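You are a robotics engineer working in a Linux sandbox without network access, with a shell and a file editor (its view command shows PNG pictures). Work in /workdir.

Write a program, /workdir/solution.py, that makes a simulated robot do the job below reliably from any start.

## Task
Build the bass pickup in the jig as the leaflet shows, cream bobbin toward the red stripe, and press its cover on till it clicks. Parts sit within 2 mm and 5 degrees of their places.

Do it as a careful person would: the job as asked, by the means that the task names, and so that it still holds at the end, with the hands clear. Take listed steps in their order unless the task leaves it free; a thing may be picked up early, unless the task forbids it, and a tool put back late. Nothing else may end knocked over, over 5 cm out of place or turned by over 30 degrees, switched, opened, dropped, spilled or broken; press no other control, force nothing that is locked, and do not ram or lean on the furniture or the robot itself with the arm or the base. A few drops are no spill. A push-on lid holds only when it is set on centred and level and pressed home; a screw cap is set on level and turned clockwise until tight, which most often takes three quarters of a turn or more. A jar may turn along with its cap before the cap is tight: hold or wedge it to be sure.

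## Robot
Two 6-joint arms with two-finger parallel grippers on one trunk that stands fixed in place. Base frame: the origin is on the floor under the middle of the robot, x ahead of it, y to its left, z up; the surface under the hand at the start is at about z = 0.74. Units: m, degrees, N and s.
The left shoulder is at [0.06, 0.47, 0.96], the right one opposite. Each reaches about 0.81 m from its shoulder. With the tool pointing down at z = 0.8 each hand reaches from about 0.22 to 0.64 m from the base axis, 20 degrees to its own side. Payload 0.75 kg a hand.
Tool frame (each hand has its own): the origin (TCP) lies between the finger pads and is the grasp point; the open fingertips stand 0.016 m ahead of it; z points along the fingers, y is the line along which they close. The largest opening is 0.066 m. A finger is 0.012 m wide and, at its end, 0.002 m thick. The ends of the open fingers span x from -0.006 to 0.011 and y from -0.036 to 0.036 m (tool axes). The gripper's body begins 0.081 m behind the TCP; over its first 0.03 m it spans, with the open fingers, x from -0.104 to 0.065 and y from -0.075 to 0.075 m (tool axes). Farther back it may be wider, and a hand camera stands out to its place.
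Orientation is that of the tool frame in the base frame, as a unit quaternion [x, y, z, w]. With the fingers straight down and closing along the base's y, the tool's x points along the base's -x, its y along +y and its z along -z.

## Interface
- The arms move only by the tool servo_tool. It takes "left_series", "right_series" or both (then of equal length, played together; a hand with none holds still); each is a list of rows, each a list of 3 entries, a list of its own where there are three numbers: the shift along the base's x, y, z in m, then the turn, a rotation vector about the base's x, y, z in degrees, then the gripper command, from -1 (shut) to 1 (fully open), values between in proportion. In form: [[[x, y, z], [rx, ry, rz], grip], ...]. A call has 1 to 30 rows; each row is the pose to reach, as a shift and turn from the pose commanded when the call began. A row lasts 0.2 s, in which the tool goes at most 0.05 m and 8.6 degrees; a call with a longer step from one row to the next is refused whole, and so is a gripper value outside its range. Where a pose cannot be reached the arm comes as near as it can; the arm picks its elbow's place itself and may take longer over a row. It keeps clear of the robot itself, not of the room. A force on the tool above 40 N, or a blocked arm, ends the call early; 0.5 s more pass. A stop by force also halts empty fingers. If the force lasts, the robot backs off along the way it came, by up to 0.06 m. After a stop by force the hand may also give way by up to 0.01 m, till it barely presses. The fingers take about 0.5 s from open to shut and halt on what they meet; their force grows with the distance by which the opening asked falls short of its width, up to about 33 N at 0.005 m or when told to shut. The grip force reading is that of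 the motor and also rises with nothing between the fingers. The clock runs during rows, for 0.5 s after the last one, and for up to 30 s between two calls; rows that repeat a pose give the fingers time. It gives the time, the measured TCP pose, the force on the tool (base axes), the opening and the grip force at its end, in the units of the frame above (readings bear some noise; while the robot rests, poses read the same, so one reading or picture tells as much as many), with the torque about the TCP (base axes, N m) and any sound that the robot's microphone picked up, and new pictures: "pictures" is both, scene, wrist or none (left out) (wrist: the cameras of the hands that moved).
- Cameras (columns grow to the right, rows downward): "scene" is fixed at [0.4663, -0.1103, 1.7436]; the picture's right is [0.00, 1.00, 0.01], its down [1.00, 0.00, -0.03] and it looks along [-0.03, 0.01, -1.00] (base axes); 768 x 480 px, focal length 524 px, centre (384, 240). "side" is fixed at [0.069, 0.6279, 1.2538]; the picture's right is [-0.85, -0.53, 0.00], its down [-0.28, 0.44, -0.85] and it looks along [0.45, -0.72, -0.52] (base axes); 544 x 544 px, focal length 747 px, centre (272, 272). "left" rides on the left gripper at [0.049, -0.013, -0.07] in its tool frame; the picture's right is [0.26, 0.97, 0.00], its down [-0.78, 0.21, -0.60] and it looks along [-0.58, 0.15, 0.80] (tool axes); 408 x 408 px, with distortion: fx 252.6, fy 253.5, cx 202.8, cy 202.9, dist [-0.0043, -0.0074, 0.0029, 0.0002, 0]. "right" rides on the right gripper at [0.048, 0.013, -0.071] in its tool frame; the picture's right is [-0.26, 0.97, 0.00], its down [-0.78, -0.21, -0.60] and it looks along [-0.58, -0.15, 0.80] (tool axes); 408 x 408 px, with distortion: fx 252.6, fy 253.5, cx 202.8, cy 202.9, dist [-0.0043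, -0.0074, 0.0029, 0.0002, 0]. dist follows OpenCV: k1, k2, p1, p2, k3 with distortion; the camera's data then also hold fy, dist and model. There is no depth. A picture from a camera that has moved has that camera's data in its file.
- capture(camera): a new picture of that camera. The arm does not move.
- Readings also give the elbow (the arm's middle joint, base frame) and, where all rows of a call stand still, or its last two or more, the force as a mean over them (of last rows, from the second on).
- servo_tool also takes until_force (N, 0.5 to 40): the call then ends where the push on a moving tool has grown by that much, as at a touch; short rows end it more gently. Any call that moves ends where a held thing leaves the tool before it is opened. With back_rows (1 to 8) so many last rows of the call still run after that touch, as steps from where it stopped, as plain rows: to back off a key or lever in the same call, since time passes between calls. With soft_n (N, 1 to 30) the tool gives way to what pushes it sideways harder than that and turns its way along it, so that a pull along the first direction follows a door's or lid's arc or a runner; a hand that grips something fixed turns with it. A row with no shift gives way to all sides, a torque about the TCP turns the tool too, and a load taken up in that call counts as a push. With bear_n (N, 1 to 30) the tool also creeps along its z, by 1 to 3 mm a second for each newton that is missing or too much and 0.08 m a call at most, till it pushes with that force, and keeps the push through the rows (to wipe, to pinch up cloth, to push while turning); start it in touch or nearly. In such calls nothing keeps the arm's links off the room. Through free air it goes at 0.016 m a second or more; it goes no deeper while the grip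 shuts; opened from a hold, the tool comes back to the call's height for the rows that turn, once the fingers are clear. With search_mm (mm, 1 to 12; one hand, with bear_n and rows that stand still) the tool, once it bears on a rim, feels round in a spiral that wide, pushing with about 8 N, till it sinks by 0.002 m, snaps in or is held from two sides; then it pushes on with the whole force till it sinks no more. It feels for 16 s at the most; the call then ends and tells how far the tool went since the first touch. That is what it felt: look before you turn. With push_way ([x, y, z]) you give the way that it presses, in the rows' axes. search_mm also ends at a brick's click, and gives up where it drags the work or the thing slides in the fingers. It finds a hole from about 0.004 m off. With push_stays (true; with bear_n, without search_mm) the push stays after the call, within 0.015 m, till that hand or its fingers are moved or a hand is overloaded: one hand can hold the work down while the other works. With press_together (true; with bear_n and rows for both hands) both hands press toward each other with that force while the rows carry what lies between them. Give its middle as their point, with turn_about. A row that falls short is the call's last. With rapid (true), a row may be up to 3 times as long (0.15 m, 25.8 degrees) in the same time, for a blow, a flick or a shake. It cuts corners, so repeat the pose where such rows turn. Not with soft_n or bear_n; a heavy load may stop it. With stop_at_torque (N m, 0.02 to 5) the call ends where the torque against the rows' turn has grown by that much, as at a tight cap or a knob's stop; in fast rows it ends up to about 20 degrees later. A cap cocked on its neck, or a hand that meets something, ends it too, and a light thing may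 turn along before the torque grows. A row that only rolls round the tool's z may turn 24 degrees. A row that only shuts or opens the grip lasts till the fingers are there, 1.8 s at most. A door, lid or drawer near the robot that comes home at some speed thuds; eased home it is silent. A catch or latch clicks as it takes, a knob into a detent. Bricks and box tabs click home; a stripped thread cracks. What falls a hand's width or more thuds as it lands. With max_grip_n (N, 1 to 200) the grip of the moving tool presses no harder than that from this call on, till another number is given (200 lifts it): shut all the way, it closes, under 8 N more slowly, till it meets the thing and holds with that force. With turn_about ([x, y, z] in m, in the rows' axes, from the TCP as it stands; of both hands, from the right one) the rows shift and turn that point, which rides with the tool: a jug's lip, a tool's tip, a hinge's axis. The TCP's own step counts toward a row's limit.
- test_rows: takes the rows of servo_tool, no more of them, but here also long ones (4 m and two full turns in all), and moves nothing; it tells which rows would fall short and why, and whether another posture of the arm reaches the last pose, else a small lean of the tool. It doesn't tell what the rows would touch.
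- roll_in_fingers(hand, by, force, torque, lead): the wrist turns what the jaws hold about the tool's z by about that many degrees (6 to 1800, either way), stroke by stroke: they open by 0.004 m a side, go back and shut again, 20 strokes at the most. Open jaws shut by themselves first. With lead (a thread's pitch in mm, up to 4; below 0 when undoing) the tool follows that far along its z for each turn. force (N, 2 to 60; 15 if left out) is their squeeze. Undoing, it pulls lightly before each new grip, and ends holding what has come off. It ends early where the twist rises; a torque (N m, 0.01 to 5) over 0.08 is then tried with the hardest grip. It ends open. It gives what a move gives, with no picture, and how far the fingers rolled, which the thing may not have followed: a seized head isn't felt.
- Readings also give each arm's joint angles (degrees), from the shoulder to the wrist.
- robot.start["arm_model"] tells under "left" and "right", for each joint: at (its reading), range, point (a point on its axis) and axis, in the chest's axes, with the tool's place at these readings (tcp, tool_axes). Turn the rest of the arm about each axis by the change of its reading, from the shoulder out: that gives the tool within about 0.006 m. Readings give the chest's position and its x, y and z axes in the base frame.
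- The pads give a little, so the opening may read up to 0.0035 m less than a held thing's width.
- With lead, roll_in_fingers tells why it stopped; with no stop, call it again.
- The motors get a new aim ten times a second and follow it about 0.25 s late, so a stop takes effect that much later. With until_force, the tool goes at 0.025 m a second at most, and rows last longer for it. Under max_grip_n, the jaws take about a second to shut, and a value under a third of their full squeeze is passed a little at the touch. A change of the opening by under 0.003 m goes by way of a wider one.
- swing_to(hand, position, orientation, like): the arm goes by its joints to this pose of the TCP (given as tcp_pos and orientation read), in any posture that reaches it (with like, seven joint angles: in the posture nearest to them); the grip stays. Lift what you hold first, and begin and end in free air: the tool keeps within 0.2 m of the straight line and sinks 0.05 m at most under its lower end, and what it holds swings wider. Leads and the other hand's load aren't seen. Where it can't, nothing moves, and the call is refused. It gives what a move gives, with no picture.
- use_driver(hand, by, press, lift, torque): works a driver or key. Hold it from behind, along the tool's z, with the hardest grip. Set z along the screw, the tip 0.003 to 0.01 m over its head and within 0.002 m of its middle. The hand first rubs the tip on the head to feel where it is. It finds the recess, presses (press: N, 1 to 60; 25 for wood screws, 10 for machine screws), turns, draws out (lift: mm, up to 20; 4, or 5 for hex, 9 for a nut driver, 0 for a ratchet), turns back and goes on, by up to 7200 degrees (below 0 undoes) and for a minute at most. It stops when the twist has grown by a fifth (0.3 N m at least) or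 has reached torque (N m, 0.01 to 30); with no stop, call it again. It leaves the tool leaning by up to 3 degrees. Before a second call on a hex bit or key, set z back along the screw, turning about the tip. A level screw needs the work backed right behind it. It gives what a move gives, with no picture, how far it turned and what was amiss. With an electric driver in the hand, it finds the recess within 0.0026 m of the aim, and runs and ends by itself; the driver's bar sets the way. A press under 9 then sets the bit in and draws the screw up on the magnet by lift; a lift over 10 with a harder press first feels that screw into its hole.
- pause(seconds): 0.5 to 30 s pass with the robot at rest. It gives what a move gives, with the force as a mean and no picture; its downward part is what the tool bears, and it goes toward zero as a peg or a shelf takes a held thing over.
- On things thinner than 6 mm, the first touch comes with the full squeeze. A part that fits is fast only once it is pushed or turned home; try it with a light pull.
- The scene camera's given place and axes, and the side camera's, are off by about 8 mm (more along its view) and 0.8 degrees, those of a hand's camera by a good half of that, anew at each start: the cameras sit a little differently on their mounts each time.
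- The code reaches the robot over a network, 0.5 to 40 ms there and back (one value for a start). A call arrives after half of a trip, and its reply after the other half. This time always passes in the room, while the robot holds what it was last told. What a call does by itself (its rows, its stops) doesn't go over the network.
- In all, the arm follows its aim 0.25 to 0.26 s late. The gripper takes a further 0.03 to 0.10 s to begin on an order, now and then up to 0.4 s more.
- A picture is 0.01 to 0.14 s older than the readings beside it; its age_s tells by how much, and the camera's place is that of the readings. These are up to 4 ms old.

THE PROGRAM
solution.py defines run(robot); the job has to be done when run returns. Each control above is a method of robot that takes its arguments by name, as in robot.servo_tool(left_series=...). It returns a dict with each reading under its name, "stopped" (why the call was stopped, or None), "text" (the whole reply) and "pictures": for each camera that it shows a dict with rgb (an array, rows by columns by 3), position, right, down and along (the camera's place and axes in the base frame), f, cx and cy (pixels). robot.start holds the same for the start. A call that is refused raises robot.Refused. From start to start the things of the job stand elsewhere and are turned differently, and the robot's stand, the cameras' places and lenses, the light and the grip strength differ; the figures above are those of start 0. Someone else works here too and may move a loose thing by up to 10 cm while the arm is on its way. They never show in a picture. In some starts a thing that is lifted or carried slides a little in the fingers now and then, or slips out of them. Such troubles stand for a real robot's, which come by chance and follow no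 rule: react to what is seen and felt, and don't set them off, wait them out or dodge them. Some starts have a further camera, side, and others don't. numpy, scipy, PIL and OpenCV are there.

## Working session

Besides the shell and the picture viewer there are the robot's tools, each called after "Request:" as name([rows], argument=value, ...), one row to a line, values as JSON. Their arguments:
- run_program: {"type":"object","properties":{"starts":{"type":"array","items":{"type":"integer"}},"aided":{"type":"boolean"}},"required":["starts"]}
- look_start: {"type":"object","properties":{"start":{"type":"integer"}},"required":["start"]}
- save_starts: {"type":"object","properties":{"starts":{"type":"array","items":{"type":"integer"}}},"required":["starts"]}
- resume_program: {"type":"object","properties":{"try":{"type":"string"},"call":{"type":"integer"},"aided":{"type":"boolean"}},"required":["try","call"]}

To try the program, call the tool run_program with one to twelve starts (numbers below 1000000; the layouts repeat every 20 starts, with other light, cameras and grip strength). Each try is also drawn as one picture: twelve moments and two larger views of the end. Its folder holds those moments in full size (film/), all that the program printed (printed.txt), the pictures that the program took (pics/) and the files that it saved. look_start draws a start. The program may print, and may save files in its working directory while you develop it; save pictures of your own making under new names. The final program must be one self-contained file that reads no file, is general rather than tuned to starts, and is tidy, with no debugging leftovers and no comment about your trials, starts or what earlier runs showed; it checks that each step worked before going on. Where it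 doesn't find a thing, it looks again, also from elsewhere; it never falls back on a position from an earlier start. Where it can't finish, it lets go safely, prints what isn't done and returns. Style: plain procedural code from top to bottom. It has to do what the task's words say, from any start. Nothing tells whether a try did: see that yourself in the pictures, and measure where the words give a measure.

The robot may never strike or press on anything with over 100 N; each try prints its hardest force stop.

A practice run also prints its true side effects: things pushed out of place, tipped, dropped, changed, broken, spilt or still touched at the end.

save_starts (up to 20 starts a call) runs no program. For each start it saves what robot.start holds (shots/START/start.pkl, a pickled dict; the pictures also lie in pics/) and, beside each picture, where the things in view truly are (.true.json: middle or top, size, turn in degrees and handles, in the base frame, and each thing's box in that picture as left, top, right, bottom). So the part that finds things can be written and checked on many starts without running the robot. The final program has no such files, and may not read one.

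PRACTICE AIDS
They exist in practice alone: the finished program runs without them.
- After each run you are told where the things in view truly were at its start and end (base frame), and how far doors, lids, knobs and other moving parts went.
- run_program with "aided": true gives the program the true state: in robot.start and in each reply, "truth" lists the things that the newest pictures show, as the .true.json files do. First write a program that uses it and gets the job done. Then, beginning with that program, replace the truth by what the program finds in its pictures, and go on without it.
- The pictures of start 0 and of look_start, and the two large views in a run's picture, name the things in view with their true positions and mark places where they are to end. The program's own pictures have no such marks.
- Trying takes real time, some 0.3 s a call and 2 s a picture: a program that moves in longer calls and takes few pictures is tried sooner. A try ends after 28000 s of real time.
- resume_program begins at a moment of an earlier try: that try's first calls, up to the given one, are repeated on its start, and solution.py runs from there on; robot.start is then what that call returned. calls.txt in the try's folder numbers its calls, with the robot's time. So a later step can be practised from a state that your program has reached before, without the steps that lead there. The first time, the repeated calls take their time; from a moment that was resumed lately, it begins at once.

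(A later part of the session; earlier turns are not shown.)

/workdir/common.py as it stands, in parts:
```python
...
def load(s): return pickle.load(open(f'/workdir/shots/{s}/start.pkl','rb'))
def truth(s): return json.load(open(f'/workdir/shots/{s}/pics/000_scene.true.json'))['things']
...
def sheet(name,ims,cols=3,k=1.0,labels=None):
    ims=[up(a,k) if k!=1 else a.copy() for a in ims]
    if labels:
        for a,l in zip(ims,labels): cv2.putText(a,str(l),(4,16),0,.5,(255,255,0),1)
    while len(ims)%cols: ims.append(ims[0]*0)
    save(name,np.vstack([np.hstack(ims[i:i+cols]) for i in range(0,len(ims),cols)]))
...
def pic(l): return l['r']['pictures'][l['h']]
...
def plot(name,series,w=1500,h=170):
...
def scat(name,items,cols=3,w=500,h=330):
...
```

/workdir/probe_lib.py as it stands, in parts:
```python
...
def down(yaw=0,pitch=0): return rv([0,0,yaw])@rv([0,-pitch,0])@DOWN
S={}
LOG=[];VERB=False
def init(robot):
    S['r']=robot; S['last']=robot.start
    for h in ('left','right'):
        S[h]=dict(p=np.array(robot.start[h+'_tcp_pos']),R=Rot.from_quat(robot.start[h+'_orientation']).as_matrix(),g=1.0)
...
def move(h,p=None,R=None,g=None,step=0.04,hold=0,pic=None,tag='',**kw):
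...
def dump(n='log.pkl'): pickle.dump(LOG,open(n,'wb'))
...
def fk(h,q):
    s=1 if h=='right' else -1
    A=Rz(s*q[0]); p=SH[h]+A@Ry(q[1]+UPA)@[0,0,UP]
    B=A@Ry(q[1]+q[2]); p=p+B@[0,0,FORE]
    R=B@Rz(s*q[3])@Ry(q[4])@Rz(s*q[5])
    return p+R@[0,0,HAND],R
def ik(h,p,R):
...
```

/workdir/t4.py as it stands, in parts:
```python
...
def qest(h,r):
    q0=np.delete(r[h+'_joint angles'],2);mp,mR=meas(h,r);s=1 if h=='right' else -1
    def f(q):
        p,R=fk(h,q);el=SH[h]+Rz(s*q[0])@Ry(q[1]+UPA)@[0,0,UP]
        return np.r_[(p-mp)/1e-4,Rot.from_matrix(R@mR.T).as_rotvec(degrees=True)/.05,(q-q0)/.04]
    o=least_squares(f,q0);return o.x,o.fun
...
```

View /workdir/v/a.png

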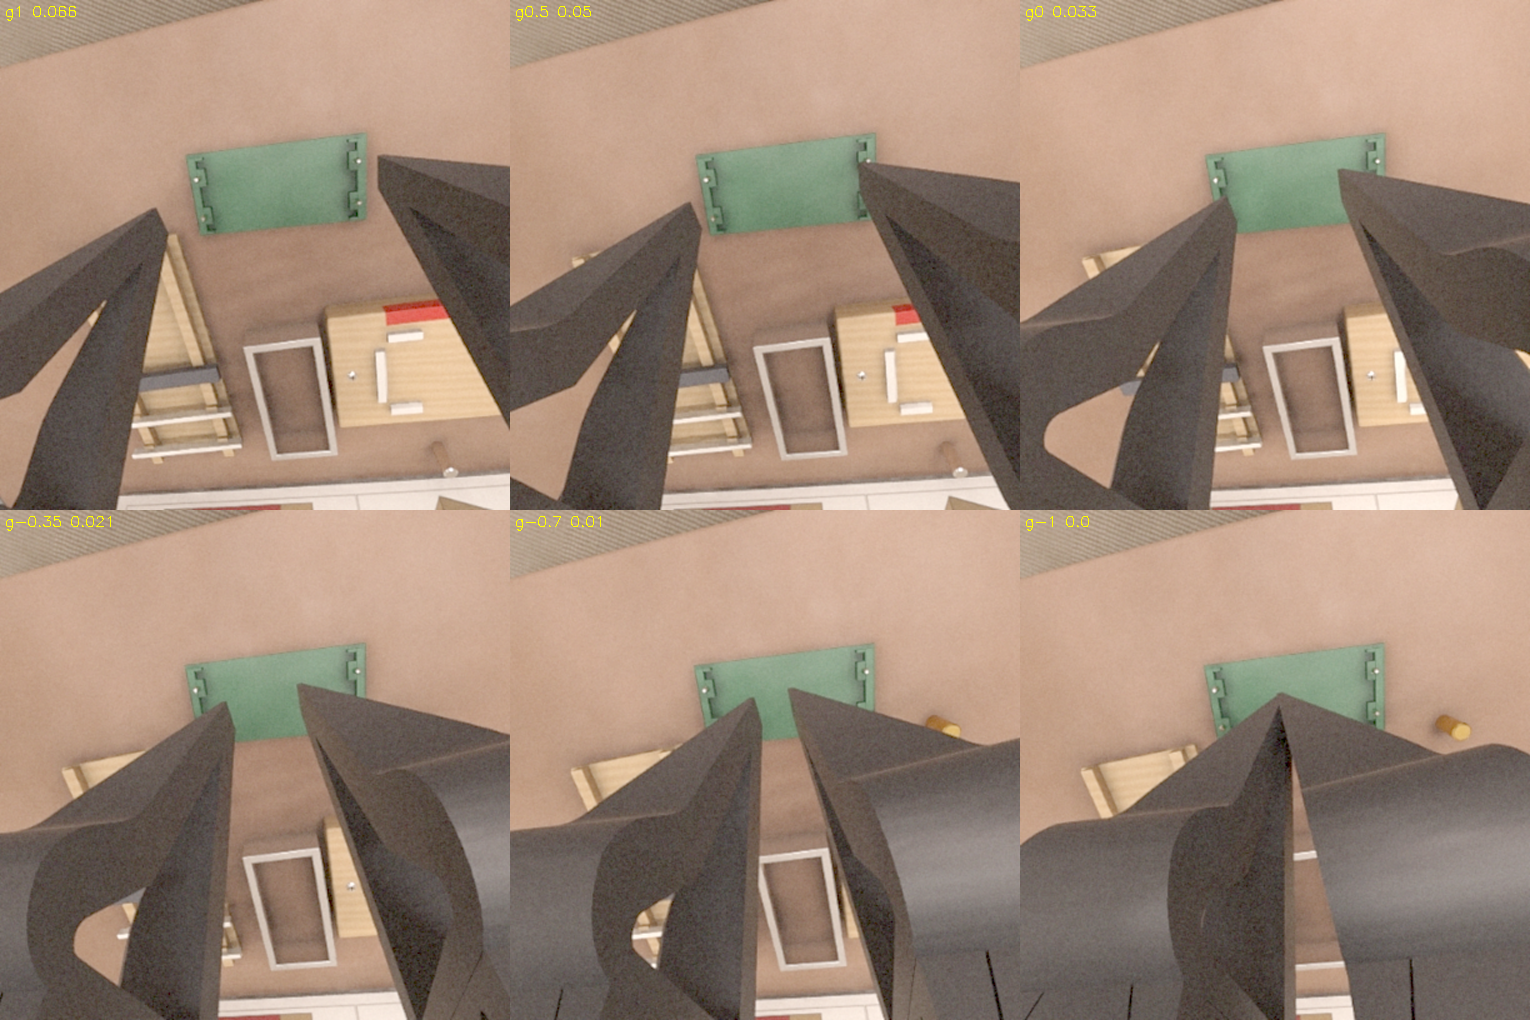

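```bash
cd /workdir && cat >> common.py <<'E'
def rdir(run,s='*'):
    import glob
    return sorted(glob.glob(f'/workdir/runs/{run:03d}_start{s}' ) or glob.glob(f'/workdir/runs/{run:03d}_*'))[0]
def rlog(run,s='*',n='log.pkl'): return pickle.load(open(rdir(run,s)+'/'+n,'rb'))
E
cat > t10.py <<'E'
from t4 import *
L=rlog(8,17);h='right'
Q=np.array([qest(h,l['r'])[0] for l in L]);C=np.array([ik(h,l['p'],l['R']) for l in L])
e=C[1:]-Q[:-1];d=np.diff(Q,axis=0);np.savez(f'st8',Q=Q,C=C)
scat('a',[(f'q{j}',[(e[a:b,j],d[a:b,j]) for a,b in((0,80),(80,160),(160,250),(250,330),(330,400))]) for j in range(6)])
print(Q[::50])
E
python t10.py
```

```text
[[ 31.676  28.865  82.584  23.401  58.308 110.895]
 [ 44.897  41.117  83.575 -16.933  81.99  137.905]
 [ 52.167  44.881  99.2   -40.618  91.723 127.117]
 [ 57.806  39.512 132.017 -68.619  78.223 112.916]
 [ 45.421  -3.081 156.914 -77.852  51.253  66.438]
 [ -8.106 -41.635 142.122  21.456  84.253 -61.594]
 [-40.119 -21.014 120.498  43.229 123.321 -54.063]
 [-41.794 -22.071 116.924  56.783 107.169 -61.095]
 [-35.83  -19.641 129.392  64.392  80.635 -70.893]]
```

View /workdir/v/a.png

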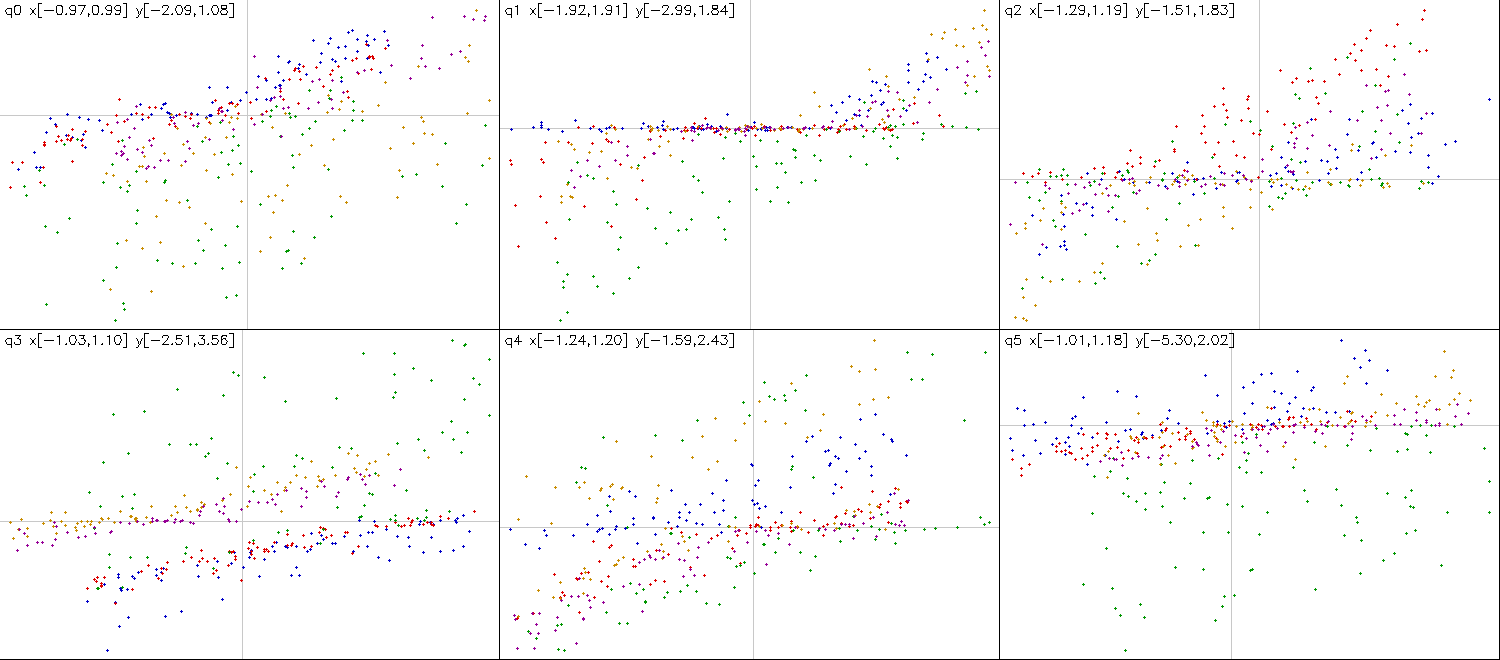

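```bash
cd /workdir && cat probe_lib.py > solution.py && cat >> solution.py <<'E'
def run(robot):
    init(robot);h='right';rng=np.random.default_rng(0)
    p,R=np.array([.47,-.14,.90]),down(-90,-25)
    move(h,p,R,hold=2)
    q0=ik(h,p,R);db=np.array([.22,1.2,.5,.3,.45,.3])
    for i in range(300):
        if i%100==0:
            t=S['last']['time']
            r=S['last']=robot.swing_to(hand=h,position=p.tolist(),orientation=Rot.from_matrix(R).as_quat().tolist());S[h].update(p=p,R=R)
            LOG.append(dict(tag='sw',h=h,p=p,R=R,g=1,r=r));print(r['time']-t,r['text'][:150] if i==0 else '')
        q=np.delete(S['last'][h+'_joint angles'],2)
        e=rng.uniform(-1,1,6)*(db+.55)
        e=np.where(abs(q-q0)>1.5,-abs(e)*np.sign(q-q0),e)-[0,.5,0,0,0,0]
        move(h,*fk(h,q+e),tag=f's{i}',hold=0 if i<200 else 2)
    dump()
E
```

```text
(no output)
```

Request:
run_program(starts=[17], aided=true)

```text
start 17: the program ran to its end; ended at 267 s after 304 calls; force stops 0; side effects: none; picture: runs/009_start17/film.png
truly, at the start (base frame, m): pickup base plate middle [0.35, -0.243, 0.748], turned -93.0 degrees; ferrite bar middle [0.466, -0.345, 0.757], turned -87.0 degrees; spacer strip middle [0.501, -0.343, 0.757], turned -87.0 degrees; spacer strip middle [0.532, -0.342, 0.757], turned -87.0 degrees; cream bobbin middle [0.457, 0.042, 0.746], turned 89.0 degrees; gold pole piece middle [0.379, -0.16, 0.752], turned 132.0 degrees; gold pole piece middle [0.446, 0.15, 0.752], turned -128.0 degrees; gold pole piece middle [0.4, -0.087, 0.752], turned 159.0 degrees; gold pole piece middle [0.408, -0.048, 0.752], turned -140.0 degrees; gold pole piece middle [0.564, 0.006, 0.752], turned 124.0 degrees; black bobbin middle [0.504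, 0.035, 0.746], turned 86.0 degrees; silver pole piece middle [0.592, 0.101, 0.752], turned 146.0 degrees; silver pole piece middle [0.568, -0.15, 0.752], turned -31.0 degrees; silver pole piece middle [0.294, -0.01, 0.752], turned -103.0 degrees; silver pole piece middle [0.313, -0.095, 0.752], turned -175.0 degrees; silver pole piece middle [0.427, -0.134, 0.752], turned -108.0 degrees
truly, at the end (base frame, m): pickup base plate middle [0.35, -0.243, 0.748], turned -93.0 degrees; ferrite bar middle [0.466, -0.345, 0.757], turned -87.0 degrees; spacer strip middle [0.501, -0.343, 0.757], turned -87.0 degrees; spacer strip middle [0.532, -0.342, 0.757], turned -87.0 degrees; cream bobbin middle [0.457, 0.042, 0.746], turned 89.0 degrees; gold pole piece middle [0.379, -0.16, 0.752], turned 132.0 degrees; gold pole piece middle [0.446, 0.15, 0.752], turned -128.0 degrees; gold pole piece middle [0.4, -0.087, 0.752], turned 159.0 degrees; gold pole piece middle [0.408, -0.048, 0.752], turned -140.0 degrees; gold pole piece middle [0.564, 0.006, 0.752], turned 124.0 degrees; black bobbin middle [0.504, 0.035, 0.746], turned 86.0 degrees; silver pole piece middle [0.592, 0.101, 0.752], turned 146.0 degrees; silver pole piece middle [0.568, -0.15, 0.752], turned -31.0 degrees; silver pole piece middle [0.294, -0.01, 0.752], turned -103.0 degrees; silver pole piece middle [0.313, -0.095, 0.752], turned -175.0 degrees; silver pole piece middle [0.427, -0.134, 0.752], turned -108.0 degrees
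0.6999999999999997 time: 4.1
left_tcp_pos: [0.2882, 0.0336, 1.0765]
left_orientation: [0.001, 1.0, 0.007, -0.003]
left_wrist_force: [2.0, -4.6, 2.8]
left_moment: [0.08, 
0.7000000000000028 
0.700000000000017
```

```bash
cd /workdir && cat > t10.py <<'E'
from t4 import *
L=rlog(9,17)[1:];h='right'
Q=np.array([qest(h,l['r'])[0] for l in L]);C=np.array([ik(h,l['p'],l['R']) for l in L])
e=C[1:]-Q[:-1];d=np.diff(Q,axis=0);np.savez(f'st9',Q=Q,C=C)
scat('a',[(f'q{j}',[(e[a:b,j],d[a:b,j]) for a,b in((0,100),(101,201),(202,302))]) for j in range(6)])
E
python t10.py
```

```text
(no output)
```

View /workdir/v/a.png

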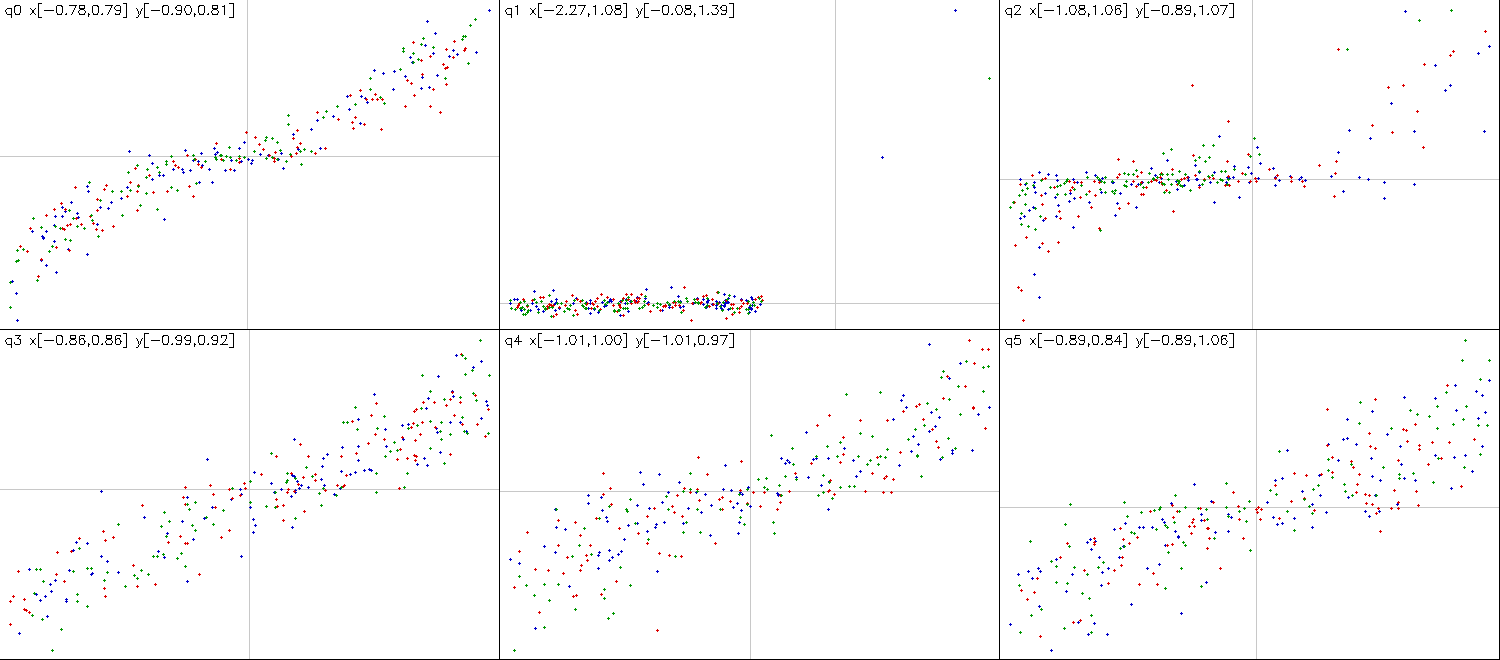

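```bash
cd /workdir && cat > t11.py <<'E'
from t4 import *
D=np.load('st9.npz');Q,C=D['Q'],D['C']
e=C[1:]-Q[:-1];d=np.diff(Q,axis=0);dc=np.diff(C,axis=0)
RES={}
for j in (0,3,4,5):
    m=abs(e[:,j])>.35;m[:3]=0
    r=(Q-C)[1:,j]
    for nm,X in(('sign',np.c_[np.ones(len(e)),np.sign(e[:,j])]),('e',np.c_[np.ones(len(e)),np.sign(e[:,j]),e[:,j],dc[:,j],np.roll(dc[:,j],1),np.roll(r,1)]),('all',np.c_[np.ones(len(e)),np.sign(e[:,j]),e,dc])):
        w=np.linalg.lstsq(X[m],r[m],rcond=None)[0];print(j,nm,np.std(r[m]-X[m]@w).round(3),w.round(2))
        if nm=='sign':RES[j]=np.where(m,r-X@w,np.nan)
for a in RES:
    for b in RES:
        m=np.isfinite(RES[a]+RES[b]);print('%.2f'%np.corrcoef(RES[a][m],RES[b][m])[0,1],end=' ')
    for k in(1,2,3):
        m=np.isfinite(RES[a]+np.roll(RES[a],k));print(' lag %.2f'%np.corrcoef(RES[a][m],np.roll(RES[a],k)[m])[0,1],end='')
    print()
L=rlog(9,17);print(L[50]['r']['text'])
E
python t11.py
```

```text
0 sign 0.105 [ 0.06 -0.14]
0 e 0.098 [ 0.04 -0.19 -0.04  0.14  0.09  0.19]
0 all 0.097 [ 0.09 -0.19 -0.03  0.02  0.02 -0.01  0.02 -0.05  0.12 -0.01 -0.01  0.06 -0.    0.08]
3 sign 0.163 [-0.07 -0.16]
3 e 0.16 [-0.08 -0.01 -0.14 -0.09 -0.    0.05]
3 all 0.151 [ 0.03 -0.02 -0.22  0.07  0.04 -0.22  0.01  0.03  0.17 -0.01  0.02  0.   -0.03 -0.02]
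4 sign 0.208 [ 0.   -0.29]
4 e 0.201 [ 0.01 -0.11 -0.18 -0.09  0.03  0.09]
4 all 0.187 [ 0.05 -0.1   0.12  0.02 -0.    0.01 -0.25 -0.   -0.19 -0.09 -0.   -0.04 -0.03 -0.02]
5 sign 0.209 [ 0.   -0.22]
5 e 0.205 [ 0.   -0.15 -0.11  0.01  0.08  0.12]
5 all 0.202 [ 0.04 -0.14 -0.07  0.03 -0.01 -0.1  -0.08 -0.18  0.1  -0.04 -0.02  0.12  0.08  0.04]
1.00 -0.41 -0.22 0.59  lag 0.34 lag 0.35 lag 0.07
-0.41 1.00 -0.19 -0.63  lag -0.10 lag 0.17 lag -0.09
-0.22 -0.19 1.00 0.17  lag -0.07 lag 0.13 lag 0.08
0.59 -0.63 0.17 1.00  lag 0.20 lag 0.15 lag 0.00
time: 40.6
left_tcp_pos: [0.288, 0.0339, 1.0763]
left_orientation: [0.001, 1.0, 0.007, -0.003]
left_wrist_force: [0.1, -0.4, -0.4]
left_moment: [0.0, 0.01, 0.02]
left_width: 0.066
left_grasp_force: 0.2
left_joint angles: [62.4, 32.2, 0.0, 39.5, -0.1, 109.1, 62.3]
left_elbow: [0.1571, 0.2839, 1.182]
right_tcp_pos: [0.4479, -0.1395, 0.8703]
right_orientation: [0.687, 0.7, 0.107, -0.162]
right_wrist_force: [-1.1, -1.0, -2.3]
right_moment: [0.01, -0.04, -0.01]
right_width: 0.066
right_grasp_force: 0.1
right_joint angles: [32.4, 31.5, 0.0, 84.0, 24.7, 58.7, 109.3]
right_elbow: [0.2352, -0.3589, 1.1851]
right joints allow a turn about the tool's z of: [60.0, -280.0]
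chest position: [0.0, 0.0002, 0.9599]
chest axes: [[1.0, 0.0, 0.0], [0.0, 1.0, 0.0], [0.0, 0.0, 1.0]]
```

```bash
cd /workdir && cat probe_lib.py > solution.py && cat >> solution.py <<'E'
def swing(h,p,R,tag):
    r=S['last']=S['r'].swing_to(hand=h,position=list(map(float,p)),orientation=Rot.from_matrix(R).as_quat().tolist());S[h].update(p=p,R=R)
    LOG.append(dict(tag=tag,h=h,p=p,R=R,g=1,r=r))
def run(robot):
    init(robot);h='right';rng=np.random.default_rng(0)
    p,R=np.array([.47,-.14,.90]),down(-90,-25)
    move(h,p,R,hold=2);swing(h,p,R,'')
    q0=ik(h,p,R);e=np.eye(6)
    for i in range(40): move(h,*fk(h,q0+e[0]*.5*(-1)**i),tag='A')
    for i in range(40): move(h,*fk(h,q0+e[0]*2*(-1)**i),tag='B')
    for i in range(40): swing(h,*fk(h,q0+e[0]*.5*(-1)**i),tag='C')
    for i in range(40): move(h,*fk(h,q0+e[0]*.03*i),tag='D')
    for i in range(40): swing(h,*fk(h,q0+e[0]*.03*(40-i)),tag='E')
    dump()
E
```

```text
(no output)
```

Request:
run_program(starts=[17], aided=true)

```text
start 17: the program ran to its end; ended at 152 s after 202 calls; force stops 0; side effects: none; picture: runs/010_start17/film.png
truly, at the start (base frame, m): pickup base plate middle [0.35, -0.243, 0.748], turned -93.0 degrees; ferrite bar middle [0.466, -0.345, 0.757], turned -87.0 degrees; spacer strip middle [0.501, -0.343, 0.757], turned -87.0 degrees; spacer strip middle [0.532, -0.342, 0.757], turned -87.0 degrees; cream bobbin middle [0.457, 0.042, 0.746], turned 89.0 degrees; gold pole piece middle [0.379, -0.16, 0.752], turned 132.0 degrees; gold pole piece middle [0.446, 0.15, 0.752], turned -128.0 degrees; gold pole piece middle [0.4, -0.087, 0.752], turned 159.0 degrees; gold pole piece middle [0.408, -0.048, 0.752], turned -140.0 degrees; gold pole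 piece middle [0.564, 0.006, 0.752], turned 124.0 degrees; black bobbin middle [0.504, 0.035, 0.746], turned 86.0 degrees; silver pole piece middle [0.592, 0.101, 0.752], turned 146.0 degrees; silver pole piece middle [0.568, -0.15, 0.752], turned -31.0 degrees; silver pole piece middle [0.294, -0.01, 0.752], turned -103.0 degrees; silver pole piece middle [0.313, -0.095, 0.752], turned -175.0 degrees; silver pole piece middle [0.427, -0.134, 0.752], turned -108.0 degrees
truly, at the end (base frame, m): pickup base plate middle [0.35, -0.243, 0.748], turned -93.0 degrees; ferrite bar middle [0.466, -0.345, 0.757], turned -87.0 degrees; spacer strip middle [0.501, -0.343, 0.757], turned -87.0 degrees; spacer strip middle [0.532, -0.342, 0.757], turned -87.0 degrees; cream bobbin middle [0.457, 0.042, 0.746], turned 89.0 degrees; gold pole piece middle [0.379, -0.16, 0.752], turned 132.0 degrees; gold pole piece middle [0.446, 0.15, 0.752], turned -128.0 degrees; gold pole piece middle [0.4, -0.087, 0.752], turned 159.0 degrees; gold pole piece middle [0.408, -0.048, 0.752], turned -140.0 degrees; gold pole piece middle [0.564, 0.006, 0.752], turned 124.0 degrees; black bobbin middle [0.504, 0.035, 0.746], turned 86.0 degrees; silver pole piece middle [0.592, 0.101, 0.752], turned 146.0 degrees; silver pole piece middle [0.568, -0.15, 0.752], turned -31.0 degrees; silver pole piece middle [0.294, -0.01, 0.752], turned -103.0 degrees; silver pole piece middle [0.313, -0.095, 0.752], turned -175.0 degrees; silver pole piece middle [0.427, -0.134, 0.752], turned -108.0 degrees
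```

```bash
cd /workdir && cat > t10.py <<'E'
from t4 import *
L=rlog(10,17)[2:];h='right'
Q=np.array([qest(h,l['r'])[0] for l in L]);C=np.array([ik(h,l['p'],l['R']) for l in L])
plot('a',[('q0 err even/odd',[(Q-C)[::2,0],(Q-C)[1::2,0]]),('q0 ramps',[Q[120:,0],C[120:,0]])]+[(f'q{j}',[(Q-C)[:,j]]) for j in range(1,6)],h=140)
E
python t10.py
```

```text
(no output)
```

View /workdir/v/a.png

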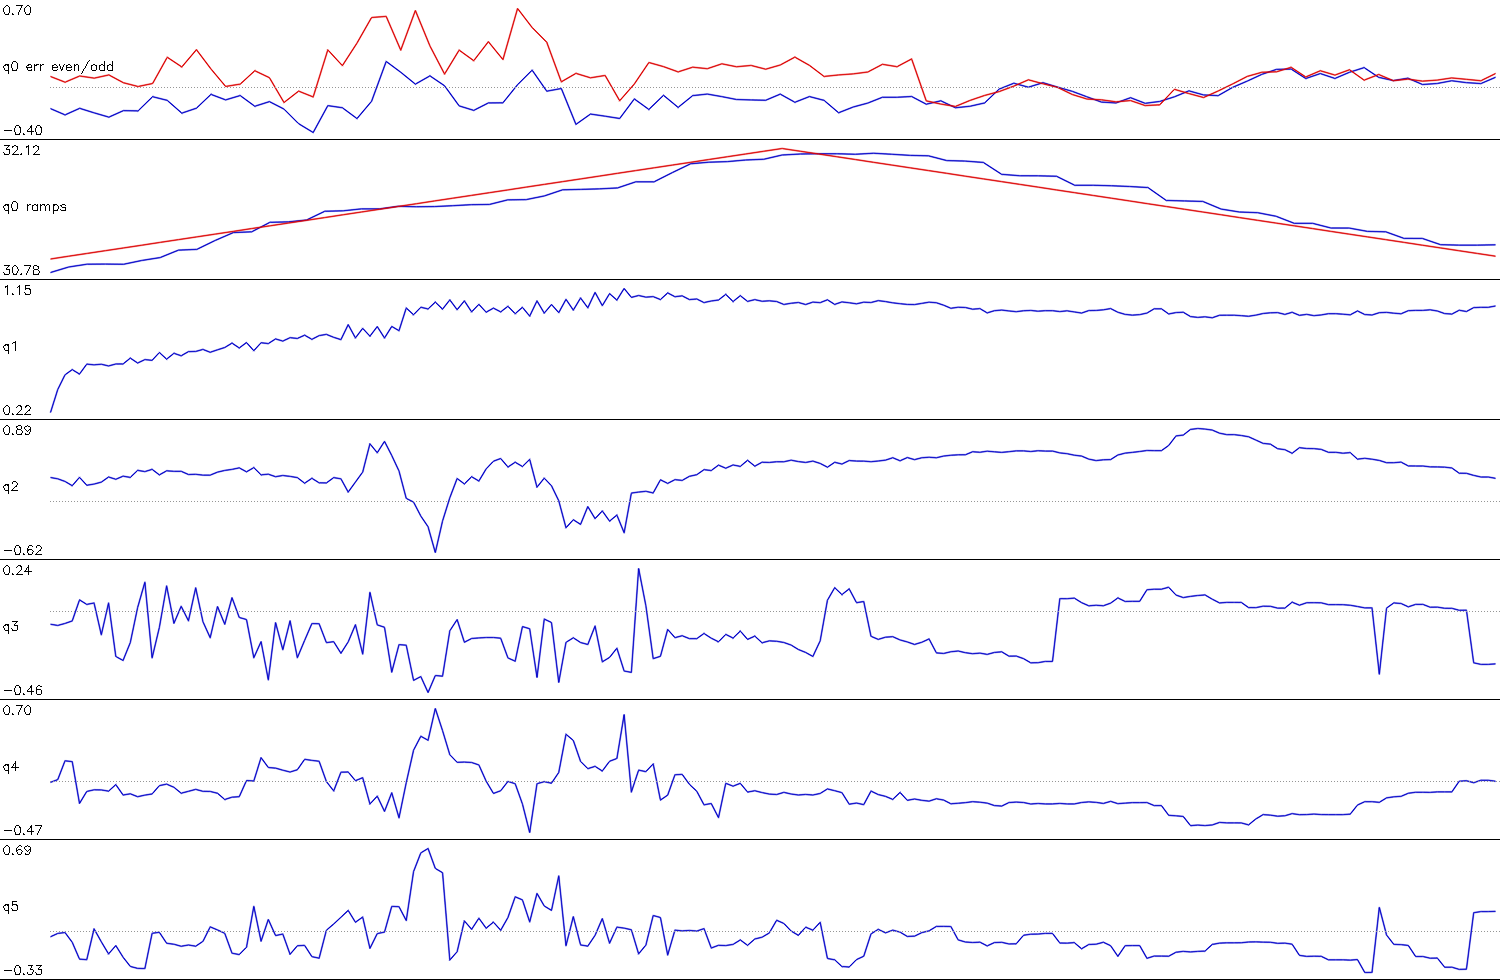

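```bash
mkdir -p /workdir/src && cd /workdir && cat > src/a_geom.py <<'E'
"""Builds the bass pickup in its jig and presses the cover on.

The scene camera tells roughly where things lie. The hand cameras measure them closely, by fitting
edge models, and also calibrate the arms. Lengths are in mm and angles in degrees, except at the
robot's interface. A pose is a 4 x 4 matrix; a thing's origin is the middle of its underside.
"""
from types import SimpleNamespace

import cv2
import numpy as np
from scipy.optimize import least_squares
from scipy.spatial.transform import Rotation

inv = np.linalg.inv
norm = np.linalg.norm


# ---------------------------------------------------------------- poses

def shift(x=0.0, y=0.0, z=0.0):
    M = np.eye(4)
    M[:3, 3] = x, y, z
    return M


def spin(axis, angle):
    """Turn about the x (0), y (1) or z (2) axis."""
    M = np.eye(4)
    a, b = (axis + 1) % 3, (axis + 2) % 3
    M[a, a] = M[b, b] = np.cos(np.radians(angle))
    M[b, a] = np.sin(np.radians(angle))
    M[a, b] = -M[b, a]
    return M


def flat(x, y, z, yaw=0.0):
    return shift(x, y, z) @ spin(2, yaw)


def yaw_of(M):
    return np.degrees(np.arctan2(M[1, 0], M[0, 0]))


def tilt_of(M):
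    return np.degrees(np.arccos(np.clip(M[2, 2], -1, 1)))


def from_six(six):
    M = shift(*six[:3])
    M[:3, :3] = cv2.Rodrigues(np.radians(np.asarray(six[3:6], float)))[0]
    return M


def to_six(M):
    return np.r_[M[:3, 3], Rotation.from_matrix(M[:3, :3]).as_rotvec(degrees=True)]


def gap(goal, now):
    """Shift and turn, in base axes, that lead from one pose to another."""
    return np.r_[goal[:3, 3] - now[:3, 3], to_six(goal @ inv(now))[3:]]


def moved(M, six):
    """The pose shifted, and turned about its own origin, in base axes."""
    return shift(*M[:3, 3]) @ from_six(six) @ shift(*-M[:3, 3]) @ M


def apply(M, points):
    return np.asarray(points) @ M[:3, :3].T + M[:3, 3]


E
cat > src/c_vision.py <<'E'
# ---------------------------------------------------------------- fitting edge models to pictures

def make_view(picture):
    """A picture made ready for measuring. Its pose is the camera's, as given with the picture."""
    u, _, v = np.linalg.svd(np.stack([picture["right"], picture["down"], picture["along"]], 1))
    given = shift(*np.array(picture["position"]) * 1000)
    given[:3, :3] = u @ v
    image = cv2.GaussianBlur(np.asarray(picture["rgb"], np.float32), (0, 0), 0.7)
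    return SimpleNamespace(lens=picture, image=image, given=given, pose=given,
                           hidden=np.zeros(image.shape[:2], np.uint8))


def pixels(view, points):
    """Where points, given in the camera's frame, show in the picture."""
    lens = view.lens
    depth = np.maximum(points[..., 2], 1.0)
    x, y = points[..., 0] / depth, points[..., 1] / depth
    if lens.get("dist") is not None:
        k1, k2, p1, p2, k3 = lens["dist"]
        r = np.minimum(x * x + y * y, 3)
        s = 1 + r * (k1 + r * (k2 + r * k3))
        x, y = (x * s + 2 * p1 * x * y + p2 * (r + 2 * x * x),
                y * s + p1 * (r + 2 * y * y) + 2 * p2 * x * y)
    return np.stack([lens["f"] * x + lens["cx"], lens.get("fy", lens["f"]) * y + lens["cy"]], -1) - 0.5


def sample(image, uv):
    grid = uv.astype(np.float32)
    return cv2.remap(image, grid, None, cv2.INTER_LINEAR, borderMode=cv2.BORDER_REPLICATE)


def in_sight(view, uv):
    rows, columns = view.hidden.shape
    u, v = np.rint(uv[..., 0]).astype(int), np.rint(uv[..., 1]).astype(int)
    inside = (u > 3) & (u < columns - 4) & (v > 3) & (v < rows - 4)
    return inside & (view.hidden[v * inside, u * inside] == 0)


def behind(view, hulls, margin=4):
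    """The view with all hidden that these convex bodies (corners in the camera's frame) cover."""
    hidden = view.hidden.copy()
    for corners in hulls:
        outline = cv2.convexHull(np.rint(np.clip(pixels(view, corners), -9000, 9000)).astype(np.int32))
        cv2.fillConvexPoly(hidden, outline, 1)
        cv2.polylines(hidden, [outline], True, 1, 2 * margin)
    return SimpleNamespace(**{**vars(view), "hidden": hidden})


def showing_edges(shape, M):
    """The edge samples of a shape that show, at pose M in the camera's frame."""
    edges, eye = shape.edges, inv(M)[:3, 3]
    if shape.round:
        facing = spin(2, np.degrees(np.arctan2(eye[1], eye[0])))
        edges = np.c_[apply(facing, edges[:, :3]), apply(facing, edges[:, 3:6]), edges[:, 6:]]
        edges = edges[(edges[:, 5] == 0) | (norm(eye[:2]) > 2 * shape.size[0])]
    ray = eye - edges[:, :3]
    slope = (ray[:, 0] * edges[:, 4] - ray[:, 1] * edges[:, 3]) / np.maximum(ray[:, 2], 1)
    return edges[(slope >= edges[:, 9]) & (slope < edges[:, 10])]


def edge_pixels(view, edges, M):
    """The samples' places in the picture and their outward normals."""
    uv = pixels(view, apply(M, edges[:, :3]))
    along = pixels(view, apply(M, edges[:, :3] + 0.1 * edges[:, 3:6])) - uv
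    return uv, np.c_[-along[:, 1], along[:, 0]] / (norm(along, axis=1)[:, None] + 1e-9)


def seek_edges(view, edges, M, reach):
    """Looks across each sample for a step of its tone: where, which way, whether seen, whether found."""
    uv, normal = edge_pixels(view, edges, M)
    steps = np.arange(-reach - 1, reach + 1.01, 0.5)
    across = uv[:, None] + steps[None, :, None] * normal[:, None]
    along = np.c_[-normal[:, 1], normal[:, 0]][:, None]
    profile = sum(sample(view.image, across + k * along) for k in (-1.5, -0.5, 0.5, 1.5)) / 4
    level = cv2.blur(profile, (13, 1), borderType=cv2.BORDER_REPLICATE)[:, 1:-1] + 25
    fall = ((profile[:, :-2] - profile[:, 2:]) / level * edges[:, None, 6:9]).sum(2)
    before, at, after = fall[:, :-2], fall[:, 1:-1], fall[:, 2:]
    peaks = at * (at >= before) * (at > after)
    best = np.arange(len(uv)), np.argmax(peaks * np.exp(-0.5 * (steps[2:-2] / reach) ** 2), 1)
    offset = steps[2:-2][best[1]] + 0.25 * (before - after)[best] / np.minimum((before - 2 * at + after)[best], -1e-9)
    seen = in_sight(view, uv)
    found = seen & (peaks[best] > 0.02)
    return uv + (offset * found)[:, None] * normal, normal, seen, found


def pixel_slopes(view, points, normal, M):
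    """How far the points move along their normals for each small shift and turn of the shape."""
    motions = [np.tile(axis, (len(points), 1)) for axis in np.eye(3)]
    motions += [np.radians(np.cross(axis, points)) for axis in np.eye(3)]
    change = pixels(view, apply(M, points + 0.01 * np.array(motions))) - pixels(view, apply(M, points))
    return (change * normal).sum(2).T / 0.01


def fit(view, shape, guess, doubt, reaches=(6, 4, 2.5, 2.5)):
    """Fits a shape's pose in the camera's frame. Doubt is how far off the guess may be, in its own axes."""
    prior = np.diag(1 / np.square(doubt)) if np.ndim(doubt) == 1 else inv(doubt)
    six = np.zeros(6)
    result = SimpleNamespace(pose=guess, seen=0, found=0, share=0.0, weight=np.zeros((6, 6)))
    for reach in reaches:
        edges = showing_edges(shape, result.pose)
        spots, normal, seen, found = seek_edges(view, edges, result.pose, reach)
        points, spots, normal = edges[found, :3], spots[found], normal[found]
        slopes = pixel_slopes(view, points, normal, result.pose)
        for spread in (reach, reach / 2, reach / 4, reach / 5, reach / 5):
            miss = ((spots - pixels(view, apply(result.pose, points))) * normal).sum(1)
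            weighted = slopes.T / (1 + (miss / spread) ** 2) ** 2 / EDGE_NOISE ** 2
            result.weight = weighted @ slopes
            six = six + np.linalg.solve(result.weight + prior, weighted @ miss - prior @ six)
            result.pose = guess @ from_six(six)
        result.seen, result.found = seen.sum(), (abs(miss) < 0.8).sum()
        result.share = result.found / (result.seen + 3)
    return result


def sweep(view, shape, guess, radius, yaws=(0,)):
    """The pose, in the plane of the guess and within the radius, at which the edges match best."""
    blurred = cv2.GaussianBlur(np.log(view.image + 25), (0, 0), 1.3)
    usable = np.pad(1 - view.hidden[1:-1, 1:-1], 1)[..., None]
    rise_u, rise_v = (cv2.Sobel(blurred, -1, a, 1 - a) / 8 * usable for a in (1, 0))
    ticks = np.linspace(-radius, radius, 2 * min(int(radius * view.lens["f"] / norm(guess[:3, 3]) / 2), 30) + 3)
    offsets = np.array([(x, y, 0) for x in ticks for y in ticks])
    best, best_score = guess, -np.inf
    for yaw in yaws:
        M = guess @ spin(2, yaw)
        edges = showing_edges(shape, M)
        normal = edge_pixels(view, edges, M)[1]
        uv = pixels(view, apply(M, offsets[:, None] + edges[:, :3]))
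        rise = ((sample(rise_u, uv) * normal[:, :1] + sample(rise_v, uv) * normal[:, 1:]) * edges[:, 6:9]).sum(2)
        score = np.tanh(-rise / 0.05).mean(1)
        if score.max() > best_score:
            best, best_score = M @ shift(*offsets[score.argmax()]), score.max()
    return best


E
cat > shapes_dev.py <<'E'
exec(open('/workdir/src/a_geom.py').read());exec(open('/workdir/src/c_vision.py').read())
EDGE_NOISE=.5
ALWAYS,FACING,AVERTED=(-np.inf,np.inf),(0,np.inf),(-np.inf,0)
def line(a,b,tone,when=ALWAYS,pitch=3.,trim=1.):
    a,b=np.array(a,float),np.array(b,float);L=norm(b-a);n=NFIX.pop(0) if NFIX else max(2,int(L/pitch));NREC.append(n)
    s=np.linspace(trim,L-trim,n)[:,None]
    return np.c_[a+s*(b-a)/L,np.tile([*(b-a)/L,*tone,*when],(n,1))]
NFIX=[];NREC=[]
def oblong(x,y,z,l,w,tone,when=ALWAYS,pitch=3.,trim=1.):
    c=[(x-l/2,y-w/2,z),(x+l/2,y-w/2,z),(x+l/2,y+w/2,z),(x-l/2,y+w/2,z)]
    return [line(c[i-1],c[i],tone,when,pitch,trim) for i in range(4)]
def arc(x,y,z,d,tone,n=12,a0=0,a1=360,when=ALWAYS):
    a=np.radians(a0+(np.arange(n)+.5)/n*(a1-a0));c,s=np.cos(a),np.sin(a)
    return np.c_[x+c*d/2,y+s*d/2,z+0*a,-s,c,0*a,np.tile([*tone,*when],(n,1))]
def S(E,size,round=False): return SimpleNamespace(edges=np.vstack(E),size=size,round=round)
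WOOD=(0,1,0);RED=(.7,-1,0);WHITE=(-.3,0,1);GREEN=(-1,.8,0);DARK=(0,-1,0)
def jig(L=168.5,W=89,H=20,eo=58,ei=52.45,el=40.2,sx=39.9,so=31.55,si=26.15,sl=20.2,h=4.4,rl=99.8,rw=8.5):
    E=oblong(0,0,H,L,W,WOOD,pitch=5,trim=4)[:3]+oblong(0,W/2-rw/2,H,rl,rw,RED,trim=2)[:3]
    E+=[line((L/2,W/2,H),(rl/2,W/2,H),WOOD,pitch=5,trim=4),line((-rl/2,W/2,H),(-L/2,W/2,H),WOOD,pitch=5,trim=4)]
    for s in(-1,1):
        E+=oblong(s*(eo+ei)/2,0,H+h,eo-ei,el,WHITE,AVERTED,trim=1.8)
        for t in(-1,1):E+=oblong(s*sx,t*(so+si)/2,H+h,sl,so-si,WHITE,AVERTED,trim=1.8)
    return S(E,(L,W,H))
def holder(L=165,W=72,H=16,px=33,py=36,d=11):
    return S(oblong(0,0,H,L,W,WOOD,pitch=5,trim=3)+[arc(i*px,j*py,H,d,DARK,10) for i in range(-2,3) for j in(-.5,.5)],(L,W,H))
def plate(L=102,W=49,t=3,cl=96,cw=44,ch=9):
    top=oblong(0,0,t,L,W,GREEN,AVERTED)[1::2]+oblong(0,0,t,L,W,GREEN,(-.35,0))[::2]
    return S(top+oblong(0,0,0,L,W,GREEN,FACING)+oblong(0,0,ch,cl,cw,GREEN,(-np.inf,-.6))[::2],(L,W,15))
def bobbin(tone,ht,L=96,W=21,H=13,r=6,p=17,d=10.5,px=44,pd=4):
    E=oblong(0,0,H,L,W,tone,trim=r)+[arc(i*p,0,H,d,ht) for i in range(-2,3)]+[arc(i*px,0,H,pd,ht,6) for i in(-1,1)]
    E+=[arc(a*(L/2-r),b*(W/2-r),H,2*r,tone,4,90*i,90*i+90) for i,(a,b) in enumerate(((1,1),(-1,1),(-1,-1),(1,-1)))]
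    return S(E,(L,W,H))
def cream(L=96,W=21,H=13,r=6,p=17,d=10.5,px=44,pd=4): return bobbin((0,.7,.3),DARK,L,W,H,r,p,d,px,pd)
def black(L=96,W=21,H=13,r=6,p=17,d=10.5,px=44,pd=4): return bobbin((-1,-.4,.6),(.5,-.5,-1),L,W,H,r,p,d,px,pd)
def ferrite(L=88,W=12,H=6): t=(0,-1,.5);return S(oblong(0,0,H,L,W,t,AVERTED,2)+oblong(0,0,0,L,W,t,FACING,2),(L,W,H))
def spacer(L=88,W=4,H=6): return S(oblong(0,0,H,L,W,WHITE,ALWAYS,2),(L,W,H))
def cover(L=104,W=50,H=22,l=96,w=42): return S(oblong(0,0,H,L,W,(-.5,0,1))+oblong(0,0,H,l,w,(.3,0,-1)),(L,W,H))
def pole(top,side,d,H):
    return S([arc(0,0,H,d,top,20),arc(0,0,0,d,side,8,-70,70,(.05,np.inf)),line((0,d/2,0),(0,d/2,H),side),line((0,-d/2,H),(0,-d/2,0),side)],(d,d,H),True)
def gold(d=9.5,H=23.5): return pole((.3,1,-.6),(.5,0,-1),d,H)
def silver(d=9.5,H=23.5): return pole((-.4,0,1),(-.5,-.5,0),d,H)
def drawfit(view,items,k=2):
    a=cv2.resize(view.lens['rgb'],None,fx=k,fy=k,interpolation=cv2.INTER_CUBIC)
    for sh,M in items:
        E=showing_edges(sh,M);uv,n=edge_pixels(view,E,M);q,_,vis,ok=seek_edges(view,E,M,2.5)
        for p,pq,o,v in zip(uv,q,ok,vis):
            if v: cv2.circle(a,tuple(int(round(16*((t+.5)*k-.5))) for t in p),12,(0,255,0) if o and norm(p-pq)<.8 else (0,80,255),-1,cv2.LINE_AA,4)
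    return a
E
cat > t12.py <<'E'
from common import *
from shapes_dev import *
import inspect
OBJ=[('jig',flat(472,-147,740,90)),('holder',flat(366,72,740,90)),('cover',flat(489,-263,740,0))]
for t in truth(17):
    n=t['name'].split();OBJ.append(('plate' if n[0]=='pickup' else n[0],flat(t['centre'][0]*1e3,t['centre'][1]*1e3,t['foot_top_z'][0]*1e3,t['yaw'])))
SHP={n:globals()[n]() for n,_ in OBJ}
def world():
    E=[]
    for n,M in OBJ:
        e=SHP[n].edges
        if SHP[n].round: e=e[:20]
        E.append(np.c_[apply(M,e[:,:3]),e[:,3:6]@M[:3,:3].T,e[:,6:]])
    return np.vstack(E)
if __name__=='__main__':
  W=world();out=[];ims=[]
  for l in rlog(4):
    if not l['r'].get('pictures') or l['h'] not in l['r']['pictures'] or l['g']<1: continue
    v=make_view(pic(l))
    d=(cv2.GaussianBlur(v.image,(0,0),1.5).max(2)<45).astype(np.uint8);d=cv2.morphologyEx(d,cv2.MORPH_OPEN,np.ones((7,7)));n,lab,st,_=cv2.connectedComponentsWithStats(d)
    v.hidden=cv2.dilate(np.isin(lab,[i for i in range(1,n) if st[i,4]>5000]).astype(np.uint8),np.ones((9,9)))
    C=v.pose;c=C[:3,3]+C[:3,2]*(750-C[2,3])/C[2,2];E=W.copy();E[:,:3]-=c;E=E[norm(E[:,:2],axis=1)<190]
    sh=S([E],0);g=inv(C)@shift(*c)
    r=max((fit(v,sh,sweep(v,S([E[::3]],0),g@shift(z=z),30,(-6,-4,-2,0,2,4,6)),[20,20,20,5,5,5],(12,9,6,4,2.5)) for z in(-10,0,10)),key=lambda r:r.found)
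    v.pose=shift(*c)@inv(r.pose);print(l['tag'],r.found,r.seen,end='; ')
    out.append((l['tag'],l['h'],{k:x for k,x in l['r'].items() if k!='pictures'},v,r.share))
  pickle.dump(out,open('views4.pkl','wb'))
  sheet('a',[drawfit(o[3],[(SHP[n],inv(o[3].pose)@M) for n,M in OBJ],2) for o in out if o[0] in('cover3','bob7','plate5','rack0')],2)
E
time python t12.py
```

```text
scene 60 67; plate0 212 431; plate1 110 236; plate2 239 471; plate3 177 294; plate4 148 227; plate5 101 148; plate6 125 184; plate7 80 118; plate8 157 233; plate9 262 521; plate10 215 412; plate11 112 142; plate12 95 114; rack0 227 389; rack1 247 493; rack2 296 416; rack3 277 353; rack4 276 525; cover0 307 646; cover1 232 520; cover2 188 386; cover3 142 370; cover4 282 510; cover5 235 542; cover6 235 513; jig0 265 521; jig1 267 598; jig2 277 591; jig3 250 418; jig4 266 618; jig5 218 469; jig6 142 277; jig7 105 300; jig8 162 384; jig9 280 515; jig10 249 587; jig11 276 644; jig12 229 675; jig13 154 487; jig14 164 393; jig15 152 295; jig16 205 564; jig17 299 782; g1 342 600; bob0 284 495; bob1 173 304; bob2 137 349; bob3 182 396; bob5 154 344; bob6 294 531; bob7 139 322; hold0 179 318; hold1 365 534; hold2 219 350; hold3 320 500; pole0 61 107; pole1 95 185; pole2 82 162; 
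real	1m58.242s
user	2m2.281s
sys	0m5.949s
```

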